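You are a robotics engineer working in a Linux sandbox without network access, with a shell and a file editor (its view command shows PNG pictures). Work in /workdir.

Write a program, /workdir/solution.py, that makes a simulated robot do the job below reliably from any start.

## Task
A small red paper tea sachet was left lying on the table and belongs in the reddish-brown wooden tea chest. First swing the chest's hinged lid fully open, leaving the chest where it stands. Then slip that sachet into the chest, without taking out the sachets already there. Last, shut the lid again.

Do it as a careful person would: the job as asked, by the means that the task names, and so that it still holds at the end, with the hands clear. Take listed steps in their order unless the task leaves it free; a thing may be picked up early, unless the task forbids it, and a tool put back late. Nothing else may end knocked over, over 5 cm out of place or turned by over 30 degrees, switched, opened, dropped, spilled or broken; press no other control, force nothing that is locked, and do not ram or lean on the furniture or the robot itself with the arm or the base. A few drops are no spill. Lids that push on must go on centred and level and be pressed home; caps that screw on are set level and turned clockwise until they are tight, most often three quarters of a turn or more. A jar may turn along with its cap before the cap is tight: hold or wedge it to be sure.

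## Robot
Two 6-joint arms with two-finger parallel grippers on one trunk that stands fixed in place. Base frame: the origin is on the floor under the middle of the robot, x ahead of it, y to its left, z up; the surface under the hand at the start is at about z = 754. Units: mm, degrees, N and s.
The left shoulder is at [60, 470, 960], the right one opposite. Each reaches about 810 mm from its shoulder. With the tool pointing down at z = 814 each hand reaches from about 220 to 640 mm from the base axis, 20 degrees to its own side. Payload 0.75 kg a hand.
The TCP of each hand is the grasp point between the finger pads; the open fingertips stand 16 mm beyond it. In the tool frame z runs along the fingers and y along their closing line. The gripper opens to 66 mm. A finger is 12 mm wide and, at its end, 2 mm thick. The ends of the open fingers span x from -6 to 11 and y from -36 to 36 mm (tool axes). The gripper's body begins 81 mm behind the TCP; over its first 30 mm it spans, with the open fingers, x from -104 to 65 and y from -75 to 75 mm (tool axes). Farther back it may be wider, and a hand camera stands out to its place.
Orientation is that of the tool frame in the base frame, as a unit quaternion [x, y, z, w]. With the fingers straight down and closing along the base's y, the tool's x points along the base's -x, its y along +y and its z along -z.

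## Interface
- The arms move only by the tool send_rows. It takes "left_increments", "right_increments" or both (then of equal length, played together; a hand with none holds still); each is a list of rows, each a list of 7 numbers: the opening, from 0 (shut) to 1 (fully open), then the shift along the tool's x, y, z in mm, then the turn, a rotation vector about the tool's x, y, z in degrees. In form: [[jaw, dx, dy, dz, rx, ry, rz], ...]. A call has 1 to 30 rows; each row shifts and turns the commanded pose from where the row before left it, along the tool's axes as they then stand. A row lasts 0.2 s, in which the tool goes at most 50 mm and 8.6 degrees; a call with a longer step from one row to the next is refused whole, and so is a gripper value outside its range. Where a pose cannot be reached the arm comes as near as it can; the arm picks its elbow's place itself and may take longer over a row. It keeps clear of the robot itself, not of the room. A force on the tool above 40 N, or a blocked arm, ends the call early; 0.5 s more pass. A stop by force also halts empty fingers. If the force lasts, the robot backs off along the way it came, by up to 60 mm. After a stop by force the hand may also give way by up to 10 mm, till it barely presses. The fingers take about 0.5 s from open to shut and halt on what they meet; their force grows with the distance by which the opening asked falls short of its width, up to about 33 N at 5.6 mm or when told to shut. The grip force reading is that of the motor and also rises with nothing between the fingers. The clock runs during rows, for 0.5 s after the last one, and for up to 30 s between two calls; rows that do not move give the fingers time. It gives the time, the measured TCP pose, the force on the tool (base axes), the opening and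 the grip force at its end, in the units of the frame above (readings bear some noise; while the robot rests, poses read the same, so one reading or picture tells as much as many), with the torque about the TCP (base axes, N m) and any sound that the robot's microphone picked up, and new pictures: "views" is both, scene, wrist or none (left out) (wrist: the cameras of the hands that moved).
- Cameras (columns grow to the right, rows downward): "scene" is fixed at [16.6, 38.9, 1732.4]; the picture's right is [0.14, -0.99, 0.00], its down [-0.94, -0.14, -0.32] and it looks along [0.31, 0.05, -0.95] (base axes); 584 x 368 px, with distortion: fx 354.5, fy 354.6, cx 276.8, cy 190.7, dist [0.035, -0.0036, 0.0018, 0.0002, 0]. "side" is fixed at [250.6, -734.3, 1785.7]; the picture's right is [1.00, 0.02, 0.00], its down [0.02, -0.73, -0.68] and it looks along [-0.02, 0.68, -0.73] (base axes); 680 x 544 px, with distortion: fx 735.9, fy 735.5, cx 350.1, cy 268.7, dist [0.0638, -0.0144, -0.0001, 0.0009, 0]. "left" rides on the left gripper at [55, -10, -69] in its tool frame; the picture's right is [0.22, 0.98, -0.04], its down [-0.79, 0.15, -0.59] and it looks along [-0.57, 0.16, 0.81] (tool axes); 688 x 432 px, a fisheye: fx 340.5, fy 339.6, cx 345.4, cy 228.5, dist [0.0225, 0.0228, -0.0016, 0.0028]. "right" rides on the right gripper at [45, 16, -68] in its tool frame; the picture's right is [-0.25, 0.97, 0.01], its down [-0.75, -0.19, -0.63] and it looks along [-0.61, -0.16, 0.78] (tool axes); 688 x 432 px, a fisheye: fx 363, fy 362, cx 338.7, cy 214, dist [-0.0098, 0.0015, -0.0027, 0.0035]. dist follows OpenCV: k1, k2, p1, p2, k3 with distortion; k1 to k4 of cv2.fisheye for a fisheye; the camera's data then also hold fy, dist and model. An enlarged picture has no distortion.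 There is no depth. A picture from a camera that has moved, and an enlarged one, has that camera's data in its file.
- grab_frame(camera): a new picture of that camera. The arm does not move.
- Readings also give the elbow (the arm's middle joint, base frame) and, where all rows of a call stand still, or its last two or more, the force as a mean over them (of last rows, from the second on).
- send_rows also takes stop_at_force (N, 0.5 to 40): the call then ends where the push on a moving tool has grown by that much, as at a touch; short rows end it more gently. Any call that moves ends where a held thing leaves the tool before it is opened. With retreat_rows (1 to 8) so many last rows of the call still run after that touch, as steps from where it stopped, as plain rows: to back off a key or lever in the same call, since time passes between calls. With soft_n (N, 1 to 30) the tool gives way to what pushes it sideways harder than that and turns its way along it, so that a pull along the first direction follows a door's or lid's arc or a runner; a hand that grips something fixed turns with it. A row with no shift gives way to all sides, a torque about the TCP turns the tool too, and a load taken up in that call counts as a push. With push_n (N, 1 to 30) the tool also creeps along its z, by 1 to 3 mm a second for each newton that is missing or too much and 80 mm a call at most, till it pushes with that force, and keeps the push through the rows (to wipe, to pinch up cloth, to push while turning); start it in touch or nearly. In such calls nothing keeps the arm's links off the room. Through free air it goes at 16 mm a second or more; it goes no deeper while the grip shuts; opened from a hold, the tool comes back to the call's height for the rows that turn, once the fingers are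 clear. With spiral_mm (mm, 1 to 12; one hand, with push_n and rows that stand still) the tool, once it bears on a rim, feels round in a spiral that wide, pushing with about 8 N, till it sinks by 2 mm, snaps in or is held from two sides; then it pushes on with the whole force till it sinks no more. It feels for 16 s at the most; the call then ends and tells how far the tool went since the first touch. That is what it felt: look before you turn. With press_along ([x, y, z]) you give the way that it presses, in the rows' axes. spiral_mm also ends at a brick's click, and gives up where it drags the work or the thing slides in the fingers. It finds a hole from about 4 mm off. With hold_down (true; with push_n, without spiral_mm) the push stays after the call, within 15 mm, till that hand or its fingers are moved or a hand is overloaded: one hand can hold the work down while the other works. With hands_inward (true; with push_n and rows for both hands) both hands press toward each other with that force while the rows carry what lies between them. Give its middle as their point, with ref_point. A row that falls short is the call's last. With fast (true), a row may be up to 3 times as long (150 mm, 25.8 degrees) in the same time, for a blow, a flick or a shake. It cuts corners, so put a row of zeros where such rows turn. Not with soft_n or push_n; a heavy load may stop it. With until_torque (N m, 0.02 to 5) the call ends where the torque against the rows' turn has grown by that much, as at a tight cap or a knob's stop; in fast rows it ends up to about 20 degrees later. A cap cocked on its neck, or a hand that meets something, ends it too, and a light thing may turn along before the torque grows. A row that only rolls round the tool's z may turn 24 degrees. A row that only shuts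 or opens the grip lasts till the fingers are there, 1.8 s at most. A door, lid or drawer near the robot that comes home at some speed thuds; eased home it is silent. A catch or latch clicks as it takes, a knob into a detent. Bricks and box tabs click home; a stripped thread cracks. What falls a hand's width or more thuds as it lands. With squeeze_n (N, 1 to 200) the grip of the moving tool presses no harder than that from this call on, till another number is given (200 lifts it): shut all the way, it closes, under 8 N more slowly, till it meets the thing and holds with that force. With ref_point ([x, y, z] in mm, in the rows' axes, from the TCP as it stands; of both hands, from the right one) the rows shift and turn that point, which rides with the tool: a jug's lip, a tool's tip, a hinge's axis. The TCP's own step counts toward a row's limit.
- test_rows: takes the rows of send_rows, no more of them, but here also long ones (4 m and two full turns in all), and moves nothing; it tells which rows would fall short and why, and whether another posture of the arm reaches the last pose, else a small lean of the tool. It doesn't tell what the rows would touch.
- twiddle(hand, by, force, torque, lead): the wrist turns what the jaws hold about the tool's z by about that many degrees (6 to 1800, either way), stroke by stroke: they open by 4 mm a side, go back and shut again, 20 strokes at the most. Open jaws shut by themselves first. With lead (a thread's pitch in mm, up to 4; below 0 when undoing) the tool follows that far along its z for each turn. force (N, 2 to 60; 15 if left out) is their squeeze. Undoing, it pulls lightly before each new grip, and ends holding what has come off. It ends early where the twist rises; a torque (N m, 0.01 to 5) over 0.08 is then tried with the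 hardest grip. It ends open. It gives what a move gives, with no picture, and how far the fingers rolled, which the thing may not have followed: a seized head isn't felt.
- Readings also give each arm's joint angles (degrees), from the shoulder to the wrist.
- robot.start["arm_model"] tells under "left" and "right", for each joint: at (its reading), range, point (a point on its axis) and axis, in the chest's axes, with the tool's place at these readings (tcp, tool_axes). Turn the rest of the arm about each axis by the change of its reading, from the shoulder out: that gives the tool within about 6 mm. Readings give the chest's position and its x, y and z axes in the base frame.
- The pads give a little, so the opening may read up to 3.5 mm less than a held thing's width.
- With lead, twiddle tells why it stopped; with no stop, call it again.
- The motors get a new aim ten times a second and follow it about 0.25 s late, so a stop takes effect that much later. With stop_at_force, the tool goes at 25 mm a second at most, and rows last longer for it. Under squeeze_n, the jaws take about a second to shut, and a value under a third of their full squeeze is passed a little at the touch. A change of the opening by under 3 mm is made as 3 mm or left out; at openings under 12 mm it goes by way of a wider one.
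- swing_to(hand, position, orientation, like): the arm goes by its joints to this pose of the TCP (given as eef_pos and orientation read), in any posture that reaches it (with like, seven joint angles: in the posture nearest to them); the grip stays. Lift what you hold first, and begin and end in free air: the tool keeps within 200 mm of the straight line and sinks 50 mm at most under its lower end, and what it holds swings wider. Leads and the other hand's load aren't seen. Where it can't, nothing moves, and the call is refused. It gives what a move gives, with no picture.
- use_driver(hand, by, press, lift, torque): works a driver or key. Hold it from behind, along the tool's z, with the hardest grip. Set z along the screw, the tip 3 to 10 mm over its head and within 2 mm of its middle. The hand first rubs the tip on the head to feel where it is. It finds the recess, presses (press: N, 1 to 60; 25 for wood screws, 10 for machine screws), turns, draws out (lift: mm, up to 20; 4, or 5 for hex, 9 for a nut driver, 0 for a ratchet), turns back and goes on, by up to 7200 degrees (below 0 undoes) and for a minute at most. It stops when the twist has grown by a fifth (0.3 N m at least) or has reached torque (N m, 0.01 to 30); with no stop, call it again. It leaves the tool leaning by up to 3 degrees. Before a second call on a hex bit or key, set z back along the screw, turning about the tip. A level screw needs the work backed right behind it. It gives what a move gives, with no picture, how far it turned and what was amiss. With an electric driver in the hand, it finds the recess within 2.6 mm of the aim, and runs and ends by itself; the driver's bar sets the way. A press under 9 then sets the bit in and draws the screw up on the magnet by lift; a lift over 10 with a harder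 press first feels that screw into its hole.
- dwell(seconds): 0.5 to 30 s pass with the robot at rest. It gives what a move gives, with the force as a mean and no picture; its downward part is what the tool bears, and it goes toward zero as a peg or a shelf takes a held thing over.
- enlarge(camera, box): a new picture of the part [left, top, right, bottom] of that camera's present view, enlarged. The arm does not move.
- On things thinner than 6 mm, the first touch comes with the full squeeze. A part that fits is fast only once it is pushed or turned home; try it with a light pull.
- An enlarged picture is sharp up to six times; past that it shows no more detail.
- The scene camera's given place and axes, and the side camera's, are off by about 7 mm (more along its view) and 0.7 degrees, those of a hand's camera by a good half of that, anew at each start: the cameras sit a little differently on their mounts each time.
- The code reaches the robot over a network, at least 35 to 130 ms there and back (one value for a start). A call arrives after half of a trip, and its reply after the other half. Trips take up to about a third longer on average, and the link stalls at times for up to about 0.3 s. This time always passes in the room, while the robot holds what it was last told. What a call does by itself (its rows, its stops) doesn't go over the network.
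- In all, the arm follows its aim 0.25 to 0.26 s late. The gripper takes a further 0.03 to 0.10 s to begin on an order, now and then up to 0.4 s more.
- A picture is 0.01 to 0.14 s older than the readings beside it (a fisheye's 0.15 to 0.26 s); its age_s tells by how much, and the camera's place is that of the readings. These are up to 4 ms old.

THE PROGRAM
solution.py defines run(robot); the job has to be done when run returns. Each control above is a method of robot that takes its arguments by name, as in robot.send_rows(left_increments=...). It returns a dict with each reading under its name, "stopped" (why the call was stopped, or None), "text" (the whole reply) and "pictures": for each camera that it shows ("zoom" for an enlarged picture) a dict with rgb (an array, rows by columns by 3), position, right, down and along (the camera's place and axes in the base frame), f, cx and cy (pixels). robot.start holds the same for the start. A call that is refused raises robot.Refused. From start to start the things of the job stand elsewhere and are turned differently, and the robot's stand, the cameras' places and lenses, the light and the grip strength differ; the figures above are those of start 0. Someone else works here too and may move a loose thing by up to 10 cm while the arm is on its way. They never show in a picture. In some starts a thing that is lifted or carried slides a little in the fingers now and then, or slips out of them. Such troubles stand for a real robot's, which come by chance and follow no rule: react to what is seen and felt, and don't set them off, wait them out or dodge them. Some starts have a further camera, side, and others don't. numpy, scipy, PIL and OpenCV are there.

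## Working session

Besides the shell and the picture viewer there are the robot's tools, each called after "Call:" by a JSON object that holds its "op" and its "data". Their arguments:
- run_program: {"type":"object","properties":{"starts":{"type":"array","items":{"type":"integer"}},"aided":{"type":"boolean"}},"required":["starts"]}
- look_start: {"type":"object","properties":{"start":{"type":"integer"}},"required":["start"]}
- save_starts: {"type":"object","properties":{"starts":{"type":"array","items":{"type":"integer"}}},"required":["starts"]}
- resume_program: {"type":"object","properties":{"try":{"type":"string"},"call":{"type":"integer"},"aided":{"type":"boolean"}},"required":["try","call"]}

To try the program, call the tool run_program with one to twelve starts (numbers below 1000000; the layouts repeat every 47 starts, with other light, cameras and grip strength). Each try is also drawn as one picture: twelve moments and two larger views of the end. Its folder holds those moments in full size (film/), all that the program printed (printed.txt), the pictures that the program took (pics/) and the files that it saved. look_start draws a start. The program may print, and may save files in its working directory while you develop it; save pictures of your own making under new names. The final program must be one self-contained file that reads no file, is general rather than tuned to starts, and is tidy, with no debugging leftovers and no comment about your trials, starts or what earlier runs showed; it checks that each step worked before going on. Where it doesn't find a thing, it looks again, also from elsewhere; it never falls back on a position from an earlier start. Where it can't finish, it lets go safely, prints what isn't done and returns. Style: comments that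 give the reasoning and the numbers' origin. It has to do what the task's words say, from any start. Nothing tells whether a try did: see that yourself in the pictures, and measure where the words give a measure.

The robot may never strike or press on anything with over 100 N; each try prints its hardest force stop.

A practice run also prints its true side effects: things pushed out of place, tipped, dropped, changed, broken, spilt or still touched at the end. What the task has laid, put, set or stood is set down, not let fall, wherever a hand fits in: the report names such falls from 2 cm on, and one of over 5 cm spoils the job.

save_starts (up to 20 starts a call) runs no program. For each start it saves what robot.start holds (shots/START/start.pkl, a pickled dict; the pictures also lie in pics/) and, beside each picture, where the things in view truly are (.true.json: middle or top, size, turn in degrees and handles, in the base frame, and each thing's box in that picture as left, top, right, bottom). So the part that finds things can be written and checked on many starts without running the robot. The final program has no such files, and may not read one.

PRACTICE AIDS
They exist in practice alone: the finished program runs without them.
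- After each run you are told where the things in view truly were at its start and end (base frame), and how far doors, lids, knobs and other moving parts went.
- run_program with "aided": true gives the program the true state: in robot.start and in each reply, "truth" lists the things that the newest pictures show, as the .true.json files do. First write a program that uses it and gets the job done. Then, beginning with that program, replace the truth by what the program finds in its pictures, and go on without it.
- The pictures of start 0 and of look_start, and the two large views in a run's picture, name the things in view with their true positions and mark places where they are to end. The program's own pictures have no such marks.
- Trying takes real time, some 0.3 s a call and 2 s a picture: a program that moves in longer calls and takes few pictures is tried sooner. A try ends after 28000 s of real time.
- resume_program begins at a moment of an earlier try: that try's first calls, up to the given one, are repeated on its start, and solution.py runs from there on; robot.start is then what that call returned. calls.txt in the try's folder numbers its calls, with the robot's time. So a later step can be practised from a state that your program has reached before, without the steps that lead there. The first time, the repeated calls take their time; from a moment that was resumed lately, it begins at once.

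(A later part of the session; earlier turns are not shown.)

Call:
{"op": "run_program", "data": {"starts": [1025,1026,1027,1028,1029,1030,1031,1032,1033,1034,1035,1036]}}

```text
start 1025: the program ran to its end; ended at 192 s after 129 calls; force stops 0; side effects: none; picture: runs/043_start1025/film.png
truly, at the start (base frame, mm): tea chest lid middle [455.0, 129.0, 841.0], turned to 11.5 degrees (shut 0.0, open 92.0); tea sachet middle [318.0, -86.0, 753.0], turned -75.0 degrees; tea sachet middle [362.0, 217.0, 788.0], turned -71.0 degrees; tea sachet middle [410.0, 75.0, 788.0], turned -71.0 degrees; tea sachet middle [387.0, 145.0, 788.0], turned -71.0 degrees; tea chest middle [449.0, 127.0, 774.0], turned -71.0 degrees; napkin middle [308.0, -258.0, 751.0], its own corners [[355.0, -163.0, 751.0], [354.0, -164.0, 752.0], [350.0, -352.0, 752.0], [352.0, -352.0, 751.0]], 52% lying open; fork middle [463.0, -203.0, 757.0], turned -107.0 degrees
truly, at the end (base frame, mm): tea chest lid middle [452.0, 126.0, 825.0], turned to -0.0 degrees (shut 0.0, open 92.0); tea sachet middle [451.0, 3.0, 779.0], turned -71.0 degrees; napkin middle [308.0, -258.0, 751.0], its own corners [[355.0, -163.0, 751.0], [354.0, -164.0, 752.0], [350.0, -352.0, 752.0], [352.0, -352.0, 751.0]], 52% lying open; fork middle [463.0, -203.0, 757.0], turned -107.0 degrees
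truly, parts that move: tea chest lid turns from 0 (shut) to 92 (open) degrees: 11.5 at the start, -0 to 92 on the way, -0 at the end
Done: the sachet is in the chest and the lid is shut.

start 1026: the program ran to its end; ended at 211 s after 146 calls; force stops 0; side effects: none; picture: runs/043_start1026/film.png
truly, at the start (base frame, mm): tea chest lid middle [594.0, 172.0, 827.0], turned to -0.0 degrees (shut 0.0, open 92.0); tea sachet middle [393.0, -27.0, 761.0], turned 45.0 degrees; napkin middle [383.0, -283.0, 760.0], its own corners [[430.0, -187.0, 759.0], [429.0, -188.0, 761.0], [426.0, -377.0, 760.0], [428.0, -376.0, 759.0]], 52% lying open; tea chest middle [594.0, 172.0, 780.0], turned -84.0 degrees; fork middle [505.0, -243.0, 765.0], turned -95.0 degrees
truly, at the end (base frame, mm): tea chest lid middle [595.0, 178.0, 827.0], turned to -0.0 degrees (shut 0.0, open 92.0); tea sachet middle [572.0, 70.0, 785.0], turned 99.0 degrees; napkin middle [383.0, -283.0, 760.0], its own corners [[430.0, -187.0, 759.0], [429.0, -188.0, 761.0], [426.0, -377.0, 760.0], [428.0, -376.0, 759.0]], 52% lying open; fork middle [505.0, -243.0, 765.0], turned -95.0 degrees
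truly, parts that move: tea chest lid turns from 0 (shut) to 92 (open) degrees: -0 at the start, -0 to 92 on the way, -0 at the end
Done: the sachet is in the chest and the lid is shut.

start 1027: the program ran to its end; ended at 192 s after 130 calls; force stops 0; side effects: none; picture: runs/043_start1027/film.png
truly, at the start (base frame, mm): tea chest lid middle [497.0, 114.0, 841.0], turned to 14.2 degrees (shut 0.0, open 92.0); tea sachet middle [334.0, -6.0, 747.0], turned -65.0 degrees; tea sachet middle [420.0, 223.0, 783.0], turned -84.0 degrees; tea sachet middle [427.0, 225.0, 783.0], turned -84.0 degrees; tea sachet middle [429.0, 145.0, 783.0], turned -84.0 degrees; tea sachet middle [433.0, 224.0, 783.0], turned -84.0 degrees; tea sachet middle [439.0, 224.0, 783.0], turned -84.0 degrees; tea sachet middle [446.0, 227.0, 783.0], turned -84.0 degrees; tea sachet middle [452.0, 226.0, 783.0], turned -84.0 degrees; tea sachet middle [437.0, 69.0, 783.0], turned -84.0 degrees; tea chest middle [487.0, 113.0, 769.0], turned -84.0 degrees; napkin middle [273.0, -301.0, 745.0], its own corners [[321.0, -207.0, 745.0], [321.0, -208.0, 746.0], [313.0, -396.0, 746.0], [316.0, -396.0, 745.0]], 52% lying open; fork middle [370.0, -299.0, 751.0], turned -93.0 degrees
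truly, at the end (base frame, mm): tea chest lid middle [485.0, 112.0, 822.0], turned to -0.0 degrees (shut 0.0, open 92.0); tea sachet middle [451.0, -11.0, 774.0], turned 94.0 degrees; napkin middle [273.0, -301.0, 745.0], its own corners [[321.0, -207.0, 745.0], [321.0, -208.0, 746.0], [313.0, -396.0, 746.0], [316.0, -396.0, 745.0]], 52% lying open; fork middle [370.0, -299.0, 751.0], turned -93.0 degrees; bread plate middle [496.0, -315.0, 755.0], turned 126.0 degrees; tea sachet middle [422.0, 224.0, 783.0], turned -86.0 degrees; tea sachet middle [428.0, 225.0, 783.0], turned -86.0 degrees; tea sachet middle [434.0, 224.0, 783.0], turned -86.0 degrees; tea sachet middle [441.0, 224.0, 783.0], turned -86.0 degrees; tea sachet middle [447.0, 226.0, 783.0], turned -86.0 degrees; tea sachet middle [453.0, 226.0, 783.0], turned -86.0 degrees
truly, parts that move: tea chest lid turns from 0 (shut) to 92 (open) degrees: 14.2 at the start, -0 to 92 on the way, -0 at the end
Done: the sachet is in the chest and the lid is shut.

start 1028: the program ran to its end; ended at 196 s after 143 calls; force stops 0; side effects: none; picture: runs/043_start1028/film.png
truly, at the start (base frame, mm): tea chest lid middle [472.0, 250.0, 847.0], turned to 14.6 degrees (shut 0.0, open 92.0); tea sachet middle [316.0, 114.0, 758.0], turned -86.0 degrees; fork middle [445.0, -316.0, 761.0], turned -113.0 degrees; napkin middle [292.0, -303.0, 756.0], its own corners [[333.0, -205.0, 756.0], [332.0, -206.0, 757.0], [340.0, -395.0, 757.0], [342.0, -394.0, 756.0]], 52% lying open; bread plate middle [582.0, -325.0, 766.0], turned 90.0 degrees; tea sachet middle [398.0, 352.0, 792.0], turned -83.0 degrees; tea sachet middle [407.0, 278.0, 792.0], turned -83.0 degrees; teaspoon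 middle [701.0, -321.0, 759.0], turned -68.0 degrees; tea sachet middle [416.0, 206.0, 792.0], turned -83.0 degrees
truly, at the end (base frame, mm): tea chest lid middle [452.0, 246.0, 828.0], turned to -0.0 degrees (shut 0.0, open 92.0); tea sachet middle [435.0, 130.0, 783.0], turned -78.0 degrees; napkin middle [292.0, -303.0, 756.0], its own corners [[333.0, -205.0, 756.0], [332.0, -206.0, 757.0], [340.0, -395.0, 757.0], [342.0, -394.0, 756.0]], 52% lying open; fork middle [445.0, -316.0, 761.0], turned -113.0 degrees; tea chest middle [452.0, 246.0, 778.0], turned -78.0 degrees
truly, parts that move: tea chest lid turns from 0 (shut) to 92 (open) degrees: 14.6 at the start, -0 to 92 on the way, -0 at the end
Setback while trying to put the sachet into the chest: the sachet is no longer where it was
Done: the sachet is in the chest and the lid is shut.

start 1029: the program ran to its end; ended at 264 s after 188 calls; force stops 0; side effects: none; picture: runs/043_start1029/film.png
truly, at the start (base frame, mm): tea chest lid middle [517.0, 32.0, 821.0], turned to -0.0 degrees (shut 0.0, open 92.0); tea sachet middle [220.0, -12.0, 756.0], turned 151.0 degrees; napkin middle [299.0, -312.0, 754.0], its own corners [[352.0, -219.0, 754.0], [351.0, -220.0, 755.0], [335.0, -408.0, 755.0], [337.0, -408.0, 754.0]], 52% lying open; fork middle [419.0, -316.0, 760.0], turned -128.0 degrees; tea chest middle [517.0, 32.0, 775.0], turned -97.0 degrees; bread plate middle [547.0, -371.0, 764.0], turned 141.0 degrees
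truly, at the end (base frame, mm): tea chest lid middle [514.0, 31.0, 821.0], turned to -0.0 degrees (shut 0.0, open 92.0); tea sachet middle [470.0, -71.0, 779.0], turned 88.0 degrees; napkin middle [299.0, -312.0, 754.0], its own corners [[352.0, -219.0, 754.0], [351.0, -220.0, 755.0], [335.0, -408.0, 755.0], [337.0, -408.0, 754.0]], 52% lying open; fork middle [419.0, -316.0, 760.0], turned -128.0 degrees; bread plate middle [547.0, -371.0, 764.0], turned 141.0 degrees
truly, parts that move: tea chest lid turns from 0 (shut) to 92 (open) degrees: -0 at the start, -0 to 92 on the way, -0 at the end
Setback while trying to shut the lid: the hand camera does not show the chest where it was
Done: the sachet is in the chest and the lid is shut.

start 1030: the program ran to its end; ended at 189 s after 130 calls; force stops 0; side effects: none; picture: runs/043_start1030/film.png
truly, at the start (base frame, mm): tea chest lid middle [584.0, 68.0, 843.0], turned to 7.9 degrees (shut 0.0, open 92.0); tea sachet middle [453.0, -110.0, 760.0], turned 84.0 degrees; tea sachet middle [496.0, 160.0, 795.0], turned -73.0 degrees; tea sachet middle [518.0, 87.0, 795.0], turned -73.0 degrees; tea sachet middle [539.0, 15.0, 795.0], turned -73.0 degrees
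truly, at the end (base frame, mm): tea chest lid middle [578.0, 68.0, 832.0], turned to -0.0 degrees (shut 0.0, open 92.0); tea sachet middle [572.0, -55.0, 786.0], turned -73.0 degrees; napkin middle [395.0, -393.0, 758.0], its own corners [[439.0, -297.0, 758.0], [438.0, -298.0, 759.0], [440.0, -486.0, 758.0], [442.0, -486.0, 758.0]], 52% lying open; fork middle [533.0, -339.0, 763.0], turned -88.0 degrees
truly, parts that move: tea chest lid turns from 0 (shut) to 92 (open) degrees: 7.9 at the start, -0 to 92 on the way, -0 at the end
Done: the sachet is in the chest and the lid is shut.

start 1031: the program ran to its end; ended at 200 s after 135 calls; force stops 0; side effects: none; picture: runs/043_start1031/film.png
truly, at the start (base frame, mm): tea chest lid middle [467.0, 215.0, 823.0], turned to -0.0 degrees (shut 0.0, open 92.0); tea sachet middle [298.0, -23.0, 756.0], turned 23.0 degrees; napkin middle [259.0, -297.0, 755.0], its own corners [[306.0, -202.0, 754.0], [305.0, -202.0, 756.0], [302.0, -391.0, 755.0], [305.0, -391.0, 754.0]], 52% lying open; tea chest middle [467.0, 215.0, 776.0], turned -83.0 degrees; fork middle [415.0, -279.0, 760.0], turned -124.0 degrees
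truly, at the end (base frame, mm): tea chest lid middle [466.0, 214.0, 823.0], turned to -0.0 degrees (shut 0.0, open 92.0); tea sachet middle [449.0, 104.0, 780.0], turned 102.0 degrees; napkin middle [259.0, -297.0, 755.0], its own corners [[306.0, -202.0, 754.0], [305.0, -202.0, 756.0], [302.0, -391.0, 755.0], [305.0, -391.0, 754.0]], 52% lying open; fork middle [415.0, -279.0, 760.0], turned -124.0 degrees; bread plate middle [518.0, -345.0, 764.0], turned 89.0 degrees; tea chest middle [466.0, 214.0, 776.0], turned -78.0 degrees
truly, parts that move: tea chest lid turns from 0 (shut) to 92 (open) degrees: -0 at the start, -0 to 92 on the way, -0 at the end
Setback while trying to shut the lid: the arm fell short
Done: the sachet is in the chest and the lid is shut.

start 1032: the program ran to its end; ended at 208 s after 143 calls; force stops 0; side effects: none; picture: runs/043_start1032/film.png
truly, at the start (base frame, mm): tea chest lid middle [537.0, 203.0, 825.0], turned to -0.0 degrees (shut 0.0, open 92.0); tea sachet middle [245.0, 130.0, 754.0], turned 86.0 degrees; napkin middle [313.0, -257.0, 753.0], its own corners [[364.0, -164.0, 752.0], [364.0, -165.0, 754.0], [351.0, -353.0, 753.0], [353.0, -353.0, 752.0]], 52% lying open; fork middle [482.0, -221.0, 758.0], turned -74.0 degrees; bread plate middle [617.0, -252.0, 762.0], turned 79.0 degrees
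truly, at the end (base frame, mm): tea chest lid middle [543.0, 199.0, 825.0], turned to -0.0 degrees (shut 0.0, open 92.0); tea sachet middle [527.0, 81.0, 780.0], turned 102.0 degrees; napkin middle [313.0, -257.0, 753.0], its own corners [[364.0, -164.0, 752.0], [364.0, -165.0, 754.0], [351.0, -353.0, 753.0], [353.0, -353.0, 752.0]], 52% lying open; fork middle [482.0, -221.0, 758.0], turned -74.0 degrees
truly, parts that move: tea chest lid turns from 0 (shut) to 92 (open) degrees: -0 at the start, -0 to 92 on the way, -0 at the end
Done: the sachet is in the chest and the lid is shut.

start 1033: the program ran to its end; ended at 190 s after 131 calls; force stops 0; side effects: none; picture: runs/043_start1033/film.png
truly, at the start (base frame, mm): tea chest lid middle [501.0, 20.0, 832.0], turned to -0.0 degrees (shut 0.0, open 92.0); tea sachet middle [332.0, -59.0, 762.0], turned 9.0 degrees; tea chest middle [502.0, 20.0, 782.0], turned -98.0 degrees; napkin middle [345.0, -352.0, 761.0], its own corners [[403.0, -263.0, 760.0], [402.0, -264.0, 762.0], [376.0, -450.0, 761.0], [379.0, -450.0, 760.0]], 52% lying open
truly, at the end (base frame, mm): tea chest lid middle [481.0, 24.0, 832.0], turned to -0.0 degrees (shut 0.0, open 92.0); tea sachet middle [442.0, -90.0, 788.0], turned -90.0 degrees; napkin middle [345.0, -352.0, 761.0], its own corners [[403.0, -263.0, 760.0], [402.0, -264.0, 762.0], [376.0, -450.0, 761.0], [379.0, -450.0, 760.0]], 52% lying open; fork middle [462.0, -367.0, 766.0], turned -74.0 degrees
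truly, parts that move: tea chest lid turns from 0 (shut) to 92 (open) degrees: -0 at the start, -0 to 92 on the way, -0 at the end
Done: the sachet is in the chest and the lid is shut.

start 1034: the program ran to its end; ended at 204 s after 145 calls; force stops 0; side effects: none; picture: runs/043_start1034/film.png
truly, at the start (base frame, mm): tea chest lid middle [423.0, 84.0, 840.0], turned to 16.2 degrees (shut 0.0, open 92.0); tea sachet middle [226.0, -60.0, 757.0], turned 127.0 degrees; tea sachet middle [370.0, 186.0, 788.0], turned -92.0 degrees; tea sachet middle [368.0, 118.0, 788.0], turned -92.0 degrees; tea sachet middle [365.0, 53.0, 788.0], turned -92.0 degrees; tea chest middle [414.0, 84.0, 775.0], turned -92.0 degrees; napkin middle [272.0, -309.0, 755.0], its own corners [[326.0, -217.0, 755.0], [325.0, -218.0, 756.0], [307.0, -406.0, 756.0], [309.0, -406.0, 755.0]], 52% lying open; fork middle [383.0, -312.0, 761.0], turned -92.0 degrees
truly, at the end (base frame, mm): tea chest lid middle [411.0, 81.0, 821.0], turned to -0.0 degrees (shut 0.0, open 92.0); tea sachet middle [372.0, -22.0, 780.0], turned 89.0 degrees; napkin middle [272.0, -309.0, 755.0], its own corners [[326.0, -217.0, 755.0], [325.0, -218.0, 756.0], [307.0, -406.0, 756.0], [309.0, -406.0, 755.0]], 52% lying open; fork middle [383.0, -312.0, 761.0], turned -92.0 degrees; tea sachet middle [365.0, 182.0, 789.0], turned -91.0 degrees; bread plate middle [532.0, -366.0, 765.0], turned 130.0 degrees
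truly, parts that move: tea chest lid turns from 0 (shut) to 92 (open) degrees: 16.2 at the start, -0 to 92 on the way, -0 at the end
Done: the sachet is in the chest and the lid is shut.

start 1035: the program ran to its end; ended at 187 s after 129 calls; force stops 0; side effects: none; picture: runs/043_start1035/film.png
truly, at the start (base frame, mm): tea chest lid middle [446.0, 225.0, 815.0], turned to -0.0 degrees (shut 0.0, open 92.0); tea sachet middle [282.0, 7.0, 748.0], turned -33.0 degrees; fork middle [399.0, -302.0, 752.0], turned -79.0 degrees; napkin middle [283.0, -293.0, 746.0], its own corners [[324.0, -195.0, 746.0], [323.0, -196.0, 747.0], [332.0, -384.0, 747.0], [334.0, -384.0, 746.0]], 52% lying open; bread plate middle [499.0, -249.0, 756.0], turned 139.0 degrees; teaspoon middle [691.0, -304.0, 749.0], turned -98.0 degrees
truly, at the end (base frame, mm): tea chest lid middle [446.0, 226.0, 815.0], turned to -0.0 degrees (shut 0.0, open 92.0); tea sachet middle [419.0, 113.0, 772.0], turned -84.0 degrees; napkin middle [283.0, -293.0, 746.0], its own corners [[324.0, -195.0, 746.0], [323.0, -196.0, 747.0], [332.0, -384.0, 747.0], [334.0, -384.0, 746.0]], 52% lying open; fork middle [399.0, -302.0, 752.0], turned -79.0 degrees; bread plate middle [499.0, -249.0, 756.0], turned 139.0 degrees; tea chest middle [446.0, 226.0, 767.0], turned -84.0 degrees
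truly, parts that move: tea chest lid turns from 0 (shut) to 92 (open) degrees: -0 at the start, -0 to 92 on the way, -0 at the end
Done: the sachet is in the chest and the lid is shut.

start 1036: the program ran to its end; ended at 189 s after 129 calls; force stops 0; side effects: none; picture: runs/043_start1036/film.png
truly, at the start (base frame, mm): tea chest lid middle [484.0, 72.0, 819.0], turned to -0.0 degrees (shut 0.0, open 92.0); tea sachet middle [331.0, 55.0, 748.0], turned -168.0 degrees; napkin middle [223.0, -314.0, 747.0], its own corners [[281.0, -225.0, 746.0], [280.0, -226.0, 748.0], [253.0, -413.0, 747.0], [255.0, -413.0, 746.0]], 52% lying open; tea chest middle [484.0, 72.0, 769.0], turned -83.0 degrees; fork middle [343.0, -322.0, 752.0], turned -113.0 degrees; bread plate middle [512.0, -276.0, 756.0], turned 126.0 degrees
truly, at the end (base frame, mm): tea chest lid middle [487.0, 69.0, 819.0], turned to -0.0 degrees (shut 0.0, open 92.0); tea sachet middle [461.0, -47.0, 774.0], turned -83.0 degrees; fork middle [343.0, -322.0, 752.0], turned -113.0 degrees; napkin middle [223.0, -314.0, 747.0], its own corners [[281.0, -225.0, 746.0], [280.0, -226.0, 748.0], [253.0, -413.0, 747.0], [255.0, -413.0, 746.0]], 52% lying open; bread plate middle [512.0, -276.0, 756.0], turned 126.0 degrees
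truly, parts that move: tea chest lid turns from 0 (shut) to 92 (open) degrees: -0 at the start, -0 to 92 on the way, -0 at the end
Done: the sachet is in the chest and the lid is shut.
```

```bash
cd /workdir && wc -l solution.py && md5sum solution.py && cp solution.py /tmp/sol_final_043.py && ls runs/043_start1033 && cat runs/043_start1033/printed.txt && cat runs/043_start1033/calls.txt | head -150
```

```text
1526 solution.py
b7c81fc4200aa2a72763d22abadd0d19  solution.py
calls.txt
film
film.png
pics
printed.txt
solution.py
Done: the sachet is in the chest and the lid is shut.
1 0.8 s send_rows
2 2.4 s swing_to
3 3.2 s send_rows
4 5.0 s swing_to
5 5.1 s grab_frame
6 5.3 s enlarge
7 8.4 s swing_to
8 9.8 s send_rows
9 10.9 s dwell
10 10.9 s grab_frame
11 13.0 s send_rows
12 14.0 s dwell
13 14.1 s grab_frame
14 15.4 s send_rows
15 16.4 s dwell
16 16.5 s grab_frame
17 17.6 s send_rows
18 19.0 s send_rows
19 21.6 s send_rows
20 22.9 s send_rows
21 23.9 s send_rows
22 25.7 s send_rows
23 26.8 s dwell
24 26.9 s grab_frame
25 30.9 s swing_to
26 32.9 s send_rows
27 34.0 s dwell
28 34.0 s grab_frame
29 35.9 s send_rows
30 37.0 s dwell
31 37.0 s grab_frame
32 39.7 s send_rows
33 41.5 s send_rows
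34 44.0 s send_rows
35 47.4 s send_rows
36 48.7 s send_rows
37 50.9 s send_rows
38 52.0 s dwell
39 52.1 s grab_frame
40 56.2 s send_rows
41 59.0 s send_rows
42 60.4 s send_rows
43 62.9 s send_rows
44 64.0 s dwell
45 64.0 s grab_frame
46 67.6 s send_rows
47 68.5 s send_rows
48 70.5 s swing_to
49 71.3 s send_rows
50 73.3 s swing_to
51 73.4 s grab_frame
52 73.6 s enlarge
53 75.0 s grab_frame
54 75.2 s enlarge
55 76.5 s grab_frame
56 76.9 s enlarge
57 79.0 s swing_to
58 81.0 s send_rows
59 82.0 s dwell
60 82.1 s grab_frame
61 83.6 s send_rows
62 84.6 s dwell
63 84.7 s grab_frame
64 86.4 s send_rows
65 88.9 s send_rows
66 90.3 s send_rows
67 92.5 s send_rows
68 94.2 s send_rows
69 95.2 s dwell
70 95.3 s grab_frame
71 101.5 s send_rows
72 102.5 s dwell
73 102.6 s grab_frame
74 105.9 s send_rows
75 107.0 s dwell
76 107.0 s grab_frame
77 109.7 s send_rows
78 110.8 s dwell
79 110.9 s grab_frame
80 112.5 s send_rows
81 114.0 s send_rows
82 115.2 s send_rows
83 116.6 s send_rows
84 119.7 s send_rows
85 121.0 s send_rows
86 122.4 s send_rows
87 124.3 s swing_to
88 124.4 s grab_frame
89 124.6 s enlarge
90 126.0 s grab_frame
91 126.2 s enlarge
92 129.5 s swing_to
93 130.5 s send_rows
94 131.6 s dwell
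95 131.6 s grab_frame
96 135.1 s swing_to
97 137.1 s send_rows
98 138.1 s dwell
99 138.2 s grab_frame
100 140.3 s send_rows
101 141.4 s dwell
102 141.5 s grab_frame
103 143.9 s send_rows
104 145.7 s send_rows
105 148.3 s send_rows
106 149.4 s dwell
107 149.5 s grab_frame
108 151.4 s send_rows
109 152.5 s dwell
110 152.6 s grab_frame
111 154.0 s send_rows
112 155.3 s send_rows
113 157.9 s send_rows
114 159.3 s send_rows
115 160.3 s send_rows
116 162.9 s send_rows
117 164.0 s dwell
118 164.0 s grab_frame
119 169.5 s send_rows
120 170.5 s send_rows
121 172.5 s swing_to
122 179.3 s send_rows
123 180.1 s send_rows
124 181.2 s send_rows
125 182.8 s send_rows
126 183.9 s dwell
127 184.0 s grab_frame
128 187.6 s send_rows
129 189.6 s swing_to
130 189.7 s grab_frame
131 189.9 s enlarge
```

View /workdir/runs/043_start1033/film.png

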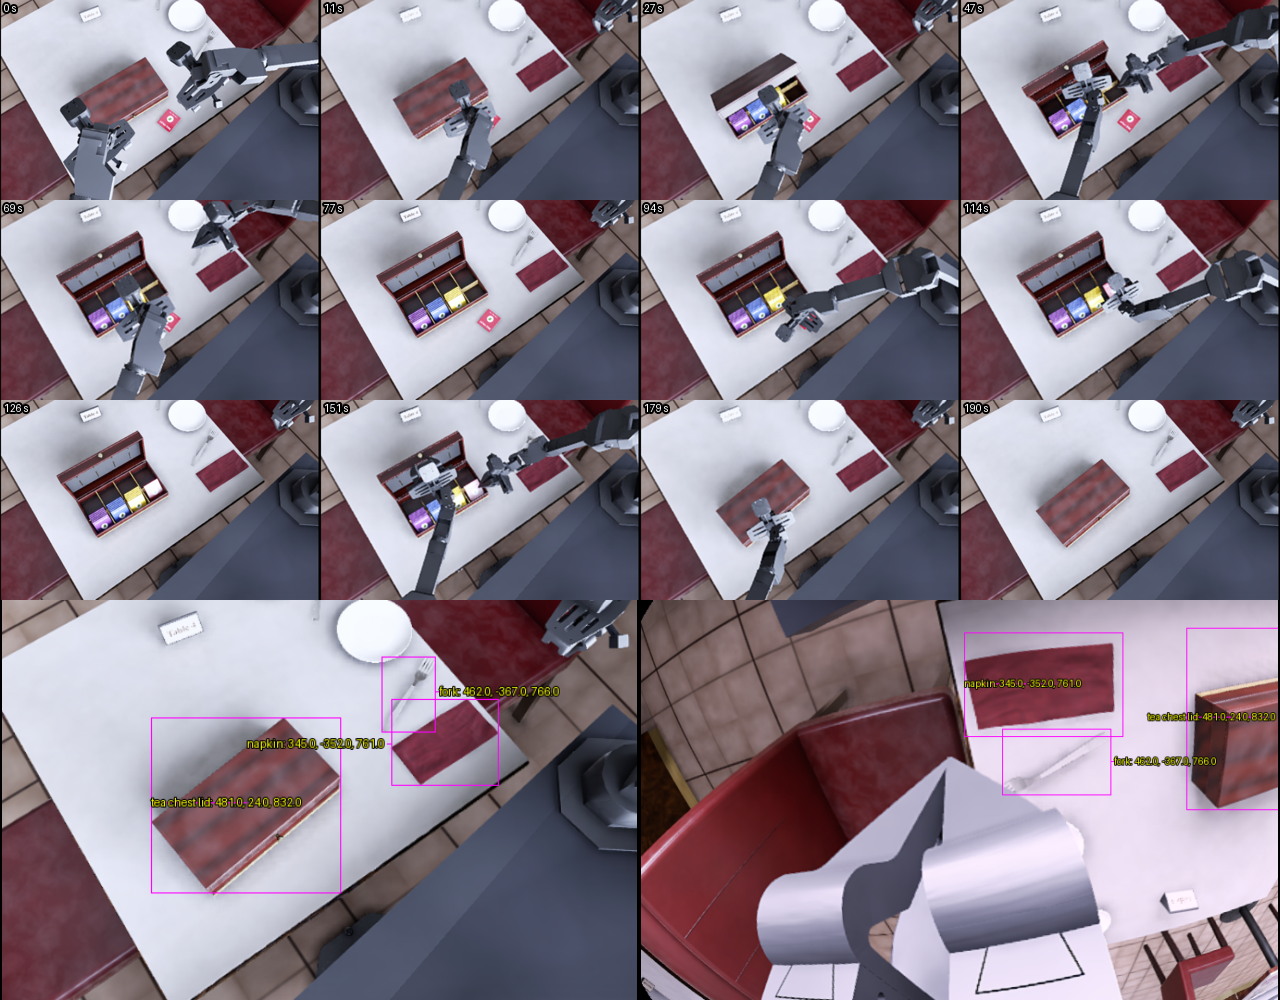

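Call:
{"op": "run_program", "data": {"starts": [1037,1038,1039,1040,1041,1042,1043,1044,1045,1046,1047,1048]}}

```text
start 1037: the program ran to its end; ended at 193 s after 132 calls; force stops 0; side effects: none; picture: runs/044_start1037/film.png
truly, at the start (base frame, mm): tea chest lid middle [542.0, 155.0, 827.0], turned to -0.0 degrees (shut 0.0, open 92.0); tea sachet middle [376.0, 5.0, 761.0], turned -87.0 degrees; tea chest middle [543.0, 155.0, 780.0], turned -85.0 degrees; napkin middle [396.0, -242.0, 759.0], its own corners [[437.0, -144.0, 759.0], [436.0, -145.0, 760.0], [444.0, -333.0, 760.0], [447.0, -333.0, 759.0]], 52% lying open; fork middle [521.0, -250.0, 765.0], turned -90.0 degrees
truly, at the end (base frame, mm): tea chest lid middle [547.0, 154.0, 827.0], turned to -0.0 degrees (shut 0.0, open 92.0); tea sachet middle [516.0, 48.0, 785.0], turned 94.0 degrees; napkin middle [396.0, -242.0, 759.0], its own corners [[437.0, -144.0, 759.0], [436.0, -145.0, 760.0], [444.0, -333.0, 760.0], [447.0, -333.0, 759.0]], 52% lying open; fork middle [521.0, -250.0, 765.0], turned -90.0 degrees
truly, parts that move: tea chest lid turns from 0 (shut) to 92 (open) degrees: -0 at the start, -0 to 92 on the way, -0 at the end
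Done: the sachet is in the chest and the lid is shut.

start 1038: the program ran to its end; ended at 184 s after 130 calls; force stops 0; side effects: none; picture: runs/044_start1038/film.png
truly, at the start (base frame, mm): tea chest lid middle [482.0, 236.0, 837.0], turned to 14.9 degrees (shut 0.0, open 92.0); tea sachet middle [330.0, 90.0, 743.0], turned 70.0 degrees; fork middle [416.0, -282.0, 747.0], turned -38.0 degrees; napkin middle [277.0, -254.0, 741.0], its own corners [[323.0, -157.0, 741.0], [322.0, -158.0, 742.0], [321.0, -347.0, 742.0], [323.0, -347.0, 741.0]], 52% lying open; tea sachet middle [391.0, 333.0, 779.0], turned -76.0 degrees; tea sachet middle [410.0, 257.0, 779.0], turned -76.0 degrees; teaspoon middle [655.0, -286.0, 744.0], turned -108.0 degrees; bread plate middle [567.0, -198.0, 751.0], turned 123.0 degrees; tea sachet middle [429.0, 184.0, 779.0], turned -76.0 degrees
truly, at the end (base frame, mm): tea chest lid middle [472.0, 233.0, 817.0], turned to -0.0 degrees (shut 0.0, open 92.0); tea sachet middle [457.0, 113.0, 770.0], turned 103.0 degrees; napkin middle [277.0, -254.0, 741.0], its own corners [[323.0, -157.0, 741.0], [322.0, -158.0, 742.0], [321.0, -347.0, 742.0], [323.0, -347.0, 741.0]], 52% lying open; fork middle [416.0, -282.0, 747.0], turned -38.0 degrees; tea chest middle [473.0, 233.0, 764.0], turned -77.0 degrees
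truly, parts that move: tea chest lid turns from 0 (shut) to 92 (open) degrees: 14.9 at the start, -0 to 92 on the way, -0 at the end
Done: the sachet is in the chest and the lid is shut.

start 1039: the program ran to its end; ended at 195 s after 129 calls; force stops 0; side effects: none; picture: runs/044_start1039/film.png
truly, at the start (base frame, mm): tea chest lid middle [444.0, 101.0, 855.0], turned to 17.5 degrees (shut 0.0, open 92.0); tea sachet middle [268.0, -98.0, 757.0], turned 94.0 degrees; tea sachet middle [341.0, 188.0, 793.0], turned -70.0 degrees; tea sachet middle [393.0, 42.0, 793.0], turned -70.0 degrees; tea sachet middle [367.0, 114.0, 793.0], turned -70.0 degrees; tea chest middle [432.0, 96.0, 778.0], turned -70.0 degrees; napkin middle [331.0, -298.0, 755.0], its own corners [[374.0, -201.0, 755.0], [373.0, -202.0, 756.0], [377.0, -390.0, 755.0], [380.0, -390.0, 755.0]], 52% lying open; fork middle [447.0, -272.0, 760.0], turned -106.0 degrees
truly, at the end (base frame, mm): tea chest lid middle [439.0, 97.0, 831.0], turned to -0.0 degrees (shut 0.0, open 92.0); tea sachet middle [439.0, -26.0, 785.0], turned 109.0 degrees; napkin middle [331.0, -298.0, 755.0], its own corners [[374.0, -201.0, 755.0], [373.0, -202.0, 756.0], [377.0, -390.0, 755.0], [380.0, -390.0, 755.0]], 52% lying open; fork middle [447.0, -272.0, 760.0], turned -106.0 degrees
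truly, parts that move: tea chest lid turns from 0 (shut) to 92 (open) degrees: 17.5 at the start, -0 to 92 on the way, -0 at the end
Done: the sachet is in the chest and the lid is shut.

start 1040: the program ran to its end; ended at 217 s after 146 calls; force stops 0; side effects: none; picture: runs/044_start1040/film.png
truly, at the start (base frame, mm): tea chest lid middle [491.0, 119.0, 837.0], turned to 9.8 degrees (shut 0.0, open 92.0); tea sachet middle [268.0, -77.0, 757.0], turned 74.0 degrees; tea sachet middle [433.0, 150.0, 790.0], turned -86.0 degrees; tea sachet middle [428.0, 221.0, 790.0], turned -86.0 degrees; tea sachet middle [439.0, 80.0, 790.0], turned -86.0 degrees; tea chest middle [486.0, 119.0, 777.0], turned -86.0 degrees; napkin middle [341.0, -262.0, 755.0], its own corners [[389.0, -168.0, 755.0], [389.0, -169.0, 756.0], [381.0, -357.0, 756.0], [383.0, -357.0, 755.0]], 52% lying open; fork middle [453.0, -283.0, 761.0], turned -95.0 degrees
truly, at the end (base frame, mm): tea chest lid middle [490.0, 127.0, 825.0], turned to -0.0 degrees (shut 0.0, open 92.0); tea sachet middle [462.0, 17.0, 781.0], turned 96.0 degrees; napkin middle [341.0, -262.0, 755.0], its own corners [[389.0, -168.0, 755.0], [389.0, -169.0, 756.0], [381.0, -357.0, 756.0], [383.0, -357.0, 755.0]], 52% lying open; fork middle [453.0, -283.0, 761.0], turned -95.0 degrees
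truly, parts that move: tea chest lid turns from 0 (shut) to 92 (open) degrees: 9.8 at the start, -0 to 92 on the way, -0 at the end
Done: the sachet is in the chest and the lid is shut.

start 1041: the program ran to its end; ended at 237 s after 157 calls; force stops 0; side effects: none; picture: runs/044_start1041/film.png
truly, at the start (base frame, mm): tea chest lid middle [385.0, 22.0, 817.0], turned to 7.6 degrees (shut 0.0, open 92.0); tea sachet middle [224.0, 3.0, 742.0], turned -172.0 degrees; tea chest middle [382.0, 22.0, 761.0], turned -96.0 degrees; napkin middle [197.0, -342.0, 741.0], its own corners [[255.0, -253.0, 741.0], [255.0, -254.0, 742.0], [228.0, -440.0, 742.0], [230.0, -440.0, 741.0]], 52% lying open; fork middle [309.0, -364.0, 746.0], turned -73.0 degrees; bread plate middle [454.0, -339.0, 751.0], turned 84.0 degrees
truly, at the end (base frame, mm): tea chest lid middle [389.0, 21.0, 808.0], turned to -0.0 degrees (shut 0.0, open 92.0); tea sachet middle [345.0, -80.0, 766.0], turned 87.0 degrees; fork middle [309.0, -364.0, 746.0], turned -73.0 degrees; napkin middle [197.0, -342.0, 741.0], its own corners [[255.0, -253.0, 741.0], [255.0, -254.0, 742.0], [228.0, -440.0, 742.0], [230.0, -440.0, 741.0]], 52% lying open; bread plate middle [454.0, -339.0, 751.0], turned 84.0 degrees
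truly, parts that move: tea chest lid turns from 0 (shut) to 92 (open) degrees: 7.6 at the start, -0 to 92 on the way, -0 at the end
Done: the sachet is in the chest and the lid is shut.

start 1042: the program ran to its end; ended at 195 s after 134 calls; force stops 0; side effects: none; picture: runs/044_start1042/film.png
truly, at the start (base frame, mm): tea chest lid middle [489.0, 326.0, 826.0], turned to 12.4 degrees (shut 0.0, open 92.0); tea sachet middle [353.0, 129.0, 744.0], turned -61.0 degrees; fork middle [420.0, -226.0, 748.0], turned -98.0 degrees; tea sachet middle [435.0, 431.0, 776.0], turned -91.0 degrees; tea sachet middle [434.0, 361.0, 776.0], turned -91.0 degrees; napkin middle [304.0, -236.0, 742.0], its own corners [[348.0, -140.0, 742.0], [348.0, -141.0, 743.0], [348.0, -329.0, 743.0], [350.0, -329.0, 742.0]], 52% lying open; tea sachet middle [432.0, 293.0, 776.0], turned -91.0 degrees; tea chest middle [482.0, 326.0, 763.0], turned -91.0 degrees; bread plate middle [584.0, -180.0, 752.0], turned 76.0 degrees
truly, at the end (base frame, mm): tea chest lid middle [480.0, 325.0, 810.0], turned to -0.0 degrees (shut 0.0, open 92.0); tea sachet middle [437.0, 221.0, 768.0], turned -92.0 degrees; tea sachet middle [435.0, 431.0, 777.0], turned -92.0 degrees; tea sachet middle [432.0, 361.0, 776.0], turned -92.0 degrees; tea sachet middle [430.0, 295.0, 776.0], turned -92.0 degrees; tea chest middle [480.0, 325.0, 763.0], turned -92.0 degrees; napkin middle [304.0, -236.0, 742.0], its own corners [[348.0, -140.0, 742.0], [348.0, -141.0, 743.0], [348.0, -329.0, 743.0], [350.0, -329.0, 742.0]], 52% lying open; fork middle [420.0, -226.0, 748.0], turned -98.0 degrees
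truly, parts that move: tea chest lid turns from 0 (shut) to 92 (open) degrees: 12.4 at the start, -0 to 92 on the way, -0 at the end
Done: the sachet is in the chest and the lid is shut.

start 1043: the program ran to its end; ended at 214 s after 145 calls; force stops 0; side effects: none; picture: runs/044_start1043/film.png
truly, at the start (base frame, mm): tea chest lid middle [602.0, 63.0, 840.0], turned to 15.4 degrees (shut 0.0, open 92.0); tea sachet middle [437.0, -25.0, 749.0], turned -112.0 degrees; tea sachet middle [514.0, 156.0, 783.0], turned -76.0 degrees; tea sachet middle [533.0, 83.0, 783.0], turned -76.0 degrees; tea sachet middle [551.0, 12.0, 783.0], turned -76.0 degrees; fork middle [410.0, -287.0, 752.0], turned -78.0 degrees; napkin middle [315.0, -335.0, 747.0], its own corners [[364.0, -241.0, 747.0], [364.0, -242.0, 748.0], [355.0, -430.0, 747.0], [358.0, -430.0, 747.0]], 52% lying open
truly, at the end (base frame, mm): tea chest lid middle [589.0, 61.0, 820.0], turned to -0.0 degrees (shut 0.0, open 92.0); tea sachet middle [576.0, -56.0, 775.0], turned 104.0 degrees; napkin middle [315.0, -335.0, 747.0], its own corners [[364.0, -241.0, 747.0], [364.0, -242.0, 748.0], [355.0, -430.0, 747.0], [358.0, -430.0, 747.0]], 52% lying open; fork middle [410.0, -287.0, 752.0], turned -78.0 degrees
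truly, parts that move: tea chest lid turns from 0 (shut) to 92 (open) degrees: 15.4 at the start, -0 to 92 on the way, -0 at the end
Done: the sachet is in the chest and the lid is shut.

start 1044: the program ran to its end; ended at 196 s after 131 calls; force stops 0; side effects: none; picture: runs/044_start1044/film.png
truly, at the start (base frame, mm): tea chest lid middle [496.0, 46.0, 845.0], turned to 14.9 degrees (shut 0.0, open 92.0); tea sachet middle [343.0, -143.0, 760.0], turned 108.0 degrees; tea sachet middle [432.0, 147.0, 792.0], turned -87.0 degrees; tea sachet middle [436.0, 77.0, 792.0], turned -87.0 degrees; tea sachet middle [440.0, 9.0, 792.0], turned -87.0 degrees; tea chest middle [487.0, 46.0, 779.0], turned -87.0 degrees; napkin middle [411.0, -356.0, 758.0], its own corners [[450.0, -257.0, 758.0], [449.0, -258.0, 759.0], [460.0, -446.0, 759.0], [463.0, -446.0, 758.0]], 52% lying open
truly, at the end (base frame, mm): tea chest lid middle [488.0, 40.0, 826.0], turned to -0.0 degrees (shut 0.0, open 92.0); tea sachet middle [456.0, -69.0, 784.0], turned 93.0 degrees; napkin middle [411.0, -356.0, 758.0], its own corners [[450.0, -257.0, 758.0], [449.0, -258.0, 759.0], [460.0, -446.0, 759.0], [463.0, -446.0, 758.0]], 52% lying open; fork middle [532.0, -351.0, 764.0], turned -89.0 degrees
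truly, parts that move: tea chest lid turns from 0 (shut) to 92 (open) degrees: 14.9 at the start, -0 to 92 on the way, -0 at the end
Done: the sachet is in the chest and the lid is shut.

start 1045: the program ran to its end; ended at 202 s after 143 calls; force stops 0; side effects: none; picture: runs/044_start1045/film.png
truly, at the start (base frame, mm): tea chest lid middle [461.0, 272.0, 828.0], turned to -0.0 degrees (shut 0.0, open 92.0); tea sachet middle [225.0, 56.0, 754.0], turned 177.0 degrees; tea chest middle [462.0, 272.0, 776.0], turned -85.0 degrees; fork middle [390.0, -271.0, 758.0], turned -121.0 degrees
truly, at the end (base frame, mm): tea chest lid middle [463.0, 268.0, 828.0], turned to -0.0 degrees (shut 0.0, open 92.0); tea sachet middle [430.0, 150.0, 782.0], turned 92.0 degrees; napkin middle [271.0, -264.0, 753.0], its own corners [[315.0, -167.0, 752.0], [315.0, -168.0, 754.0], [316.0, -357.0, 753.0], [318.0, -357.0, 752.0]], 52% lying open; fork middle [390.0, -271.0, 758.0], turned -121.0 degrees; tea chest middle [464.0, 268.0, 776.0], turned -88.0 degrees
truly, parts that move: tea chest lid turns from 0 (shut) to 92 (open) degrees: -0 at the start, -0 to 92 on the way, -0 at the end
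Done: the sachet is in the chest and the lid is shut.

start 1046: the program ran to its end; ended at 197 s after 133 calls; force stops 0; side effects: none; picture: runs/044_start1046/film.png
truly, at the start (base frame, mm): tea chest lid middle [597.0, 40.0, 858.0], turned to 17.1 degrees (shut 0.0, open 92.0); tea sachet middle [414.0, -132.0, 760.0], turned -23.0 degrees; tea chest top [585.0, 42.0, 763.0], turned -97.0 degrees; tea sachet middle [525.0, 11.0, 796.0], turned -97.0 degrees; tea sachet middle [531.0, 9.0, 796.0], turned -97.0 degrees; napkin middle [373.0, -384.0, 758.0], its own corners [[421.0, -289.0, 758.0], [420.0, -290.0, 759.0], [414.0, -478.0, 758.0], [417.0, -478.0, 758.0]], 52% lying open; tea sachet middle [535.0, 87.0, 796.0], turned -97.0 degrees
truly, at the end (base frame, mm): tea chest lid middle [590.0, 37.0, 834.0], turned to -0.0 degrees (shut 0.0, open 92.0); tea sachet middle [536.0, -75.0, 789.0], turned -98.0 degrees; napkin middle [373.0, -384.0, 758.0], its own corners [[421.0, -289.0, 758.0], [420.0, -290.0, 759.0], [414.0, -478.0, 758.0], [417.0, -478.0, 758.0]], 52% lying open; fork middle [496.0, -385.0, 763.0], turned -103.0 degrees
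truly, parts that move: tea chest lid turns from 0 (shut) to 92 (open) degrees: 17.1 at the start, -0 to 92 on the way, -0 at the end
Done: the sachet is in the chest and the lid is shut.

start 1047: the program ran to its end; ended at 197 s after 130 calls; force stops 0; side effects: none; picture: runs/044_start1047/film.png
truly, at the start (base frame, mm): tea chest lid middle [523.0, -3.0, 827.0], turned to 6.2 degrees (shut 0.0, open 92.0); tea sachet middle [352.0, -177.0, 750.0], turned -106.0 degrees; tea sachet middle [462.0, -25.0, 783.0], turned -103.0 degrees; tea sachet middle [479.0, 44.0, 783.0], turned -103.0 degrees; tea sachet middle [496.0, 115.0, 783.0], turned -103.0 degrees; tea chest middle [520.0, -3.0, 770.0], turned -103.0 degrees; napkin middle [255.0, -394.0, 748.0], its own corners [[306.0, -300.0, 748.0], [305.0, -301.0, 749.0], [294.0, -489.0, 749.0], [296.0, -489.0, 748.0]], 52% lying open; bread plate middle [543.0, -340.0, 758.0], turned 112.0 degrees; fork middle [413.0, -425.0, 754.0], turned -47.0 degrees
truly, at the end (base frame, mm): tea chest lid middle [519.0, -3.0, 819.0], turned to -0.0 degrees (shut 0.0, open 92.0); tea sachet middle [455.0, -100.0, 774.0], turned -103.0 degrees; napkin middle [255.0, -394.0, 748.0], its own corners [[306.0, -300.0, 748.0], [305.0, -301.0, 749.0], [294.0, -489.0, 749.0], [296.0, -489.0, 748.0]], 52% lying open; fork middle [413.0, -425.0, 754.0], turned -47.0 degrees; bread plate middle [543.0, -340.0, 758.0], turned 112.0 degrees
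truly, parts that move: tea chest lid turns from 0 (shut) to 92 (open) degrees: 6.2 at the start, -0 to 92 on the way, -0 at the end
Done: the sachet is in the chest and the lid is shut.

start 1048: the program ran to its end; ended at 215 s after 144 calls; force stops 0; side effects: none; picture: runs/044_start1048/film.png
truly, at the start (base frame, mm): tea chest lid middle [463.0, 73.0, 849.0], turned to 17.3 degrees (shut 0.0, open 92.0); tea sachet middle [323.0, -34.0, 754.0], turned -3.0 degrees; tea sachet middle [404.0, 28.0, 789.0], turned -83.0 degrees; tea sachet middle [384.0, 177.0, 789.0], turned -83.0 degrees; tea sachet middle [394.0, 102.0, 789.0], turned -83.0 degrees; tea chest middle [452.0, 72.0, 775.0], turned -83.0 degrees; fork middle [333.0, -299.0, 757.0], turned -67.0 degrees; napkin middle [218.0, -334.0, 752.0], its own corners [[273.0, -243.0, 752.0], [272.0, -244.0, 753.0], [252.0, -432.0, 753.0], [254.0, -431.0, 752.0]], 52% lying open
truly, at the end (base frame, mm): tea chest lid middle [456.0, 77.0, 826.0], turned to -0.0 degrees (shut 0.0, open 92.0); tea sachet middle [428.0, -39.0, 779.0], turned -82.0 degrees; napkin middle [218.0, -334.0, 752.0], its own corners [[273.0, -243.0, 752.0], [272.0, -244.0, 753.0], [252.0, -432.0, 753.0], [254.0, -431.0, 752.0]], 52% lying open; fork middle [333.0, -299.0, 757.0], turned -67.0 degrees; bread plate middle [507.0, -386.0, 762.0], turned 83.0 degrees
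truly, parts that move: tea chest lid turns from 0 (shut) to 92 (open) degrees: 17.3 at the start, 0 to 92 on the way, -0 at the end
Done: the sachet is in the chest and the lid is shut.
```

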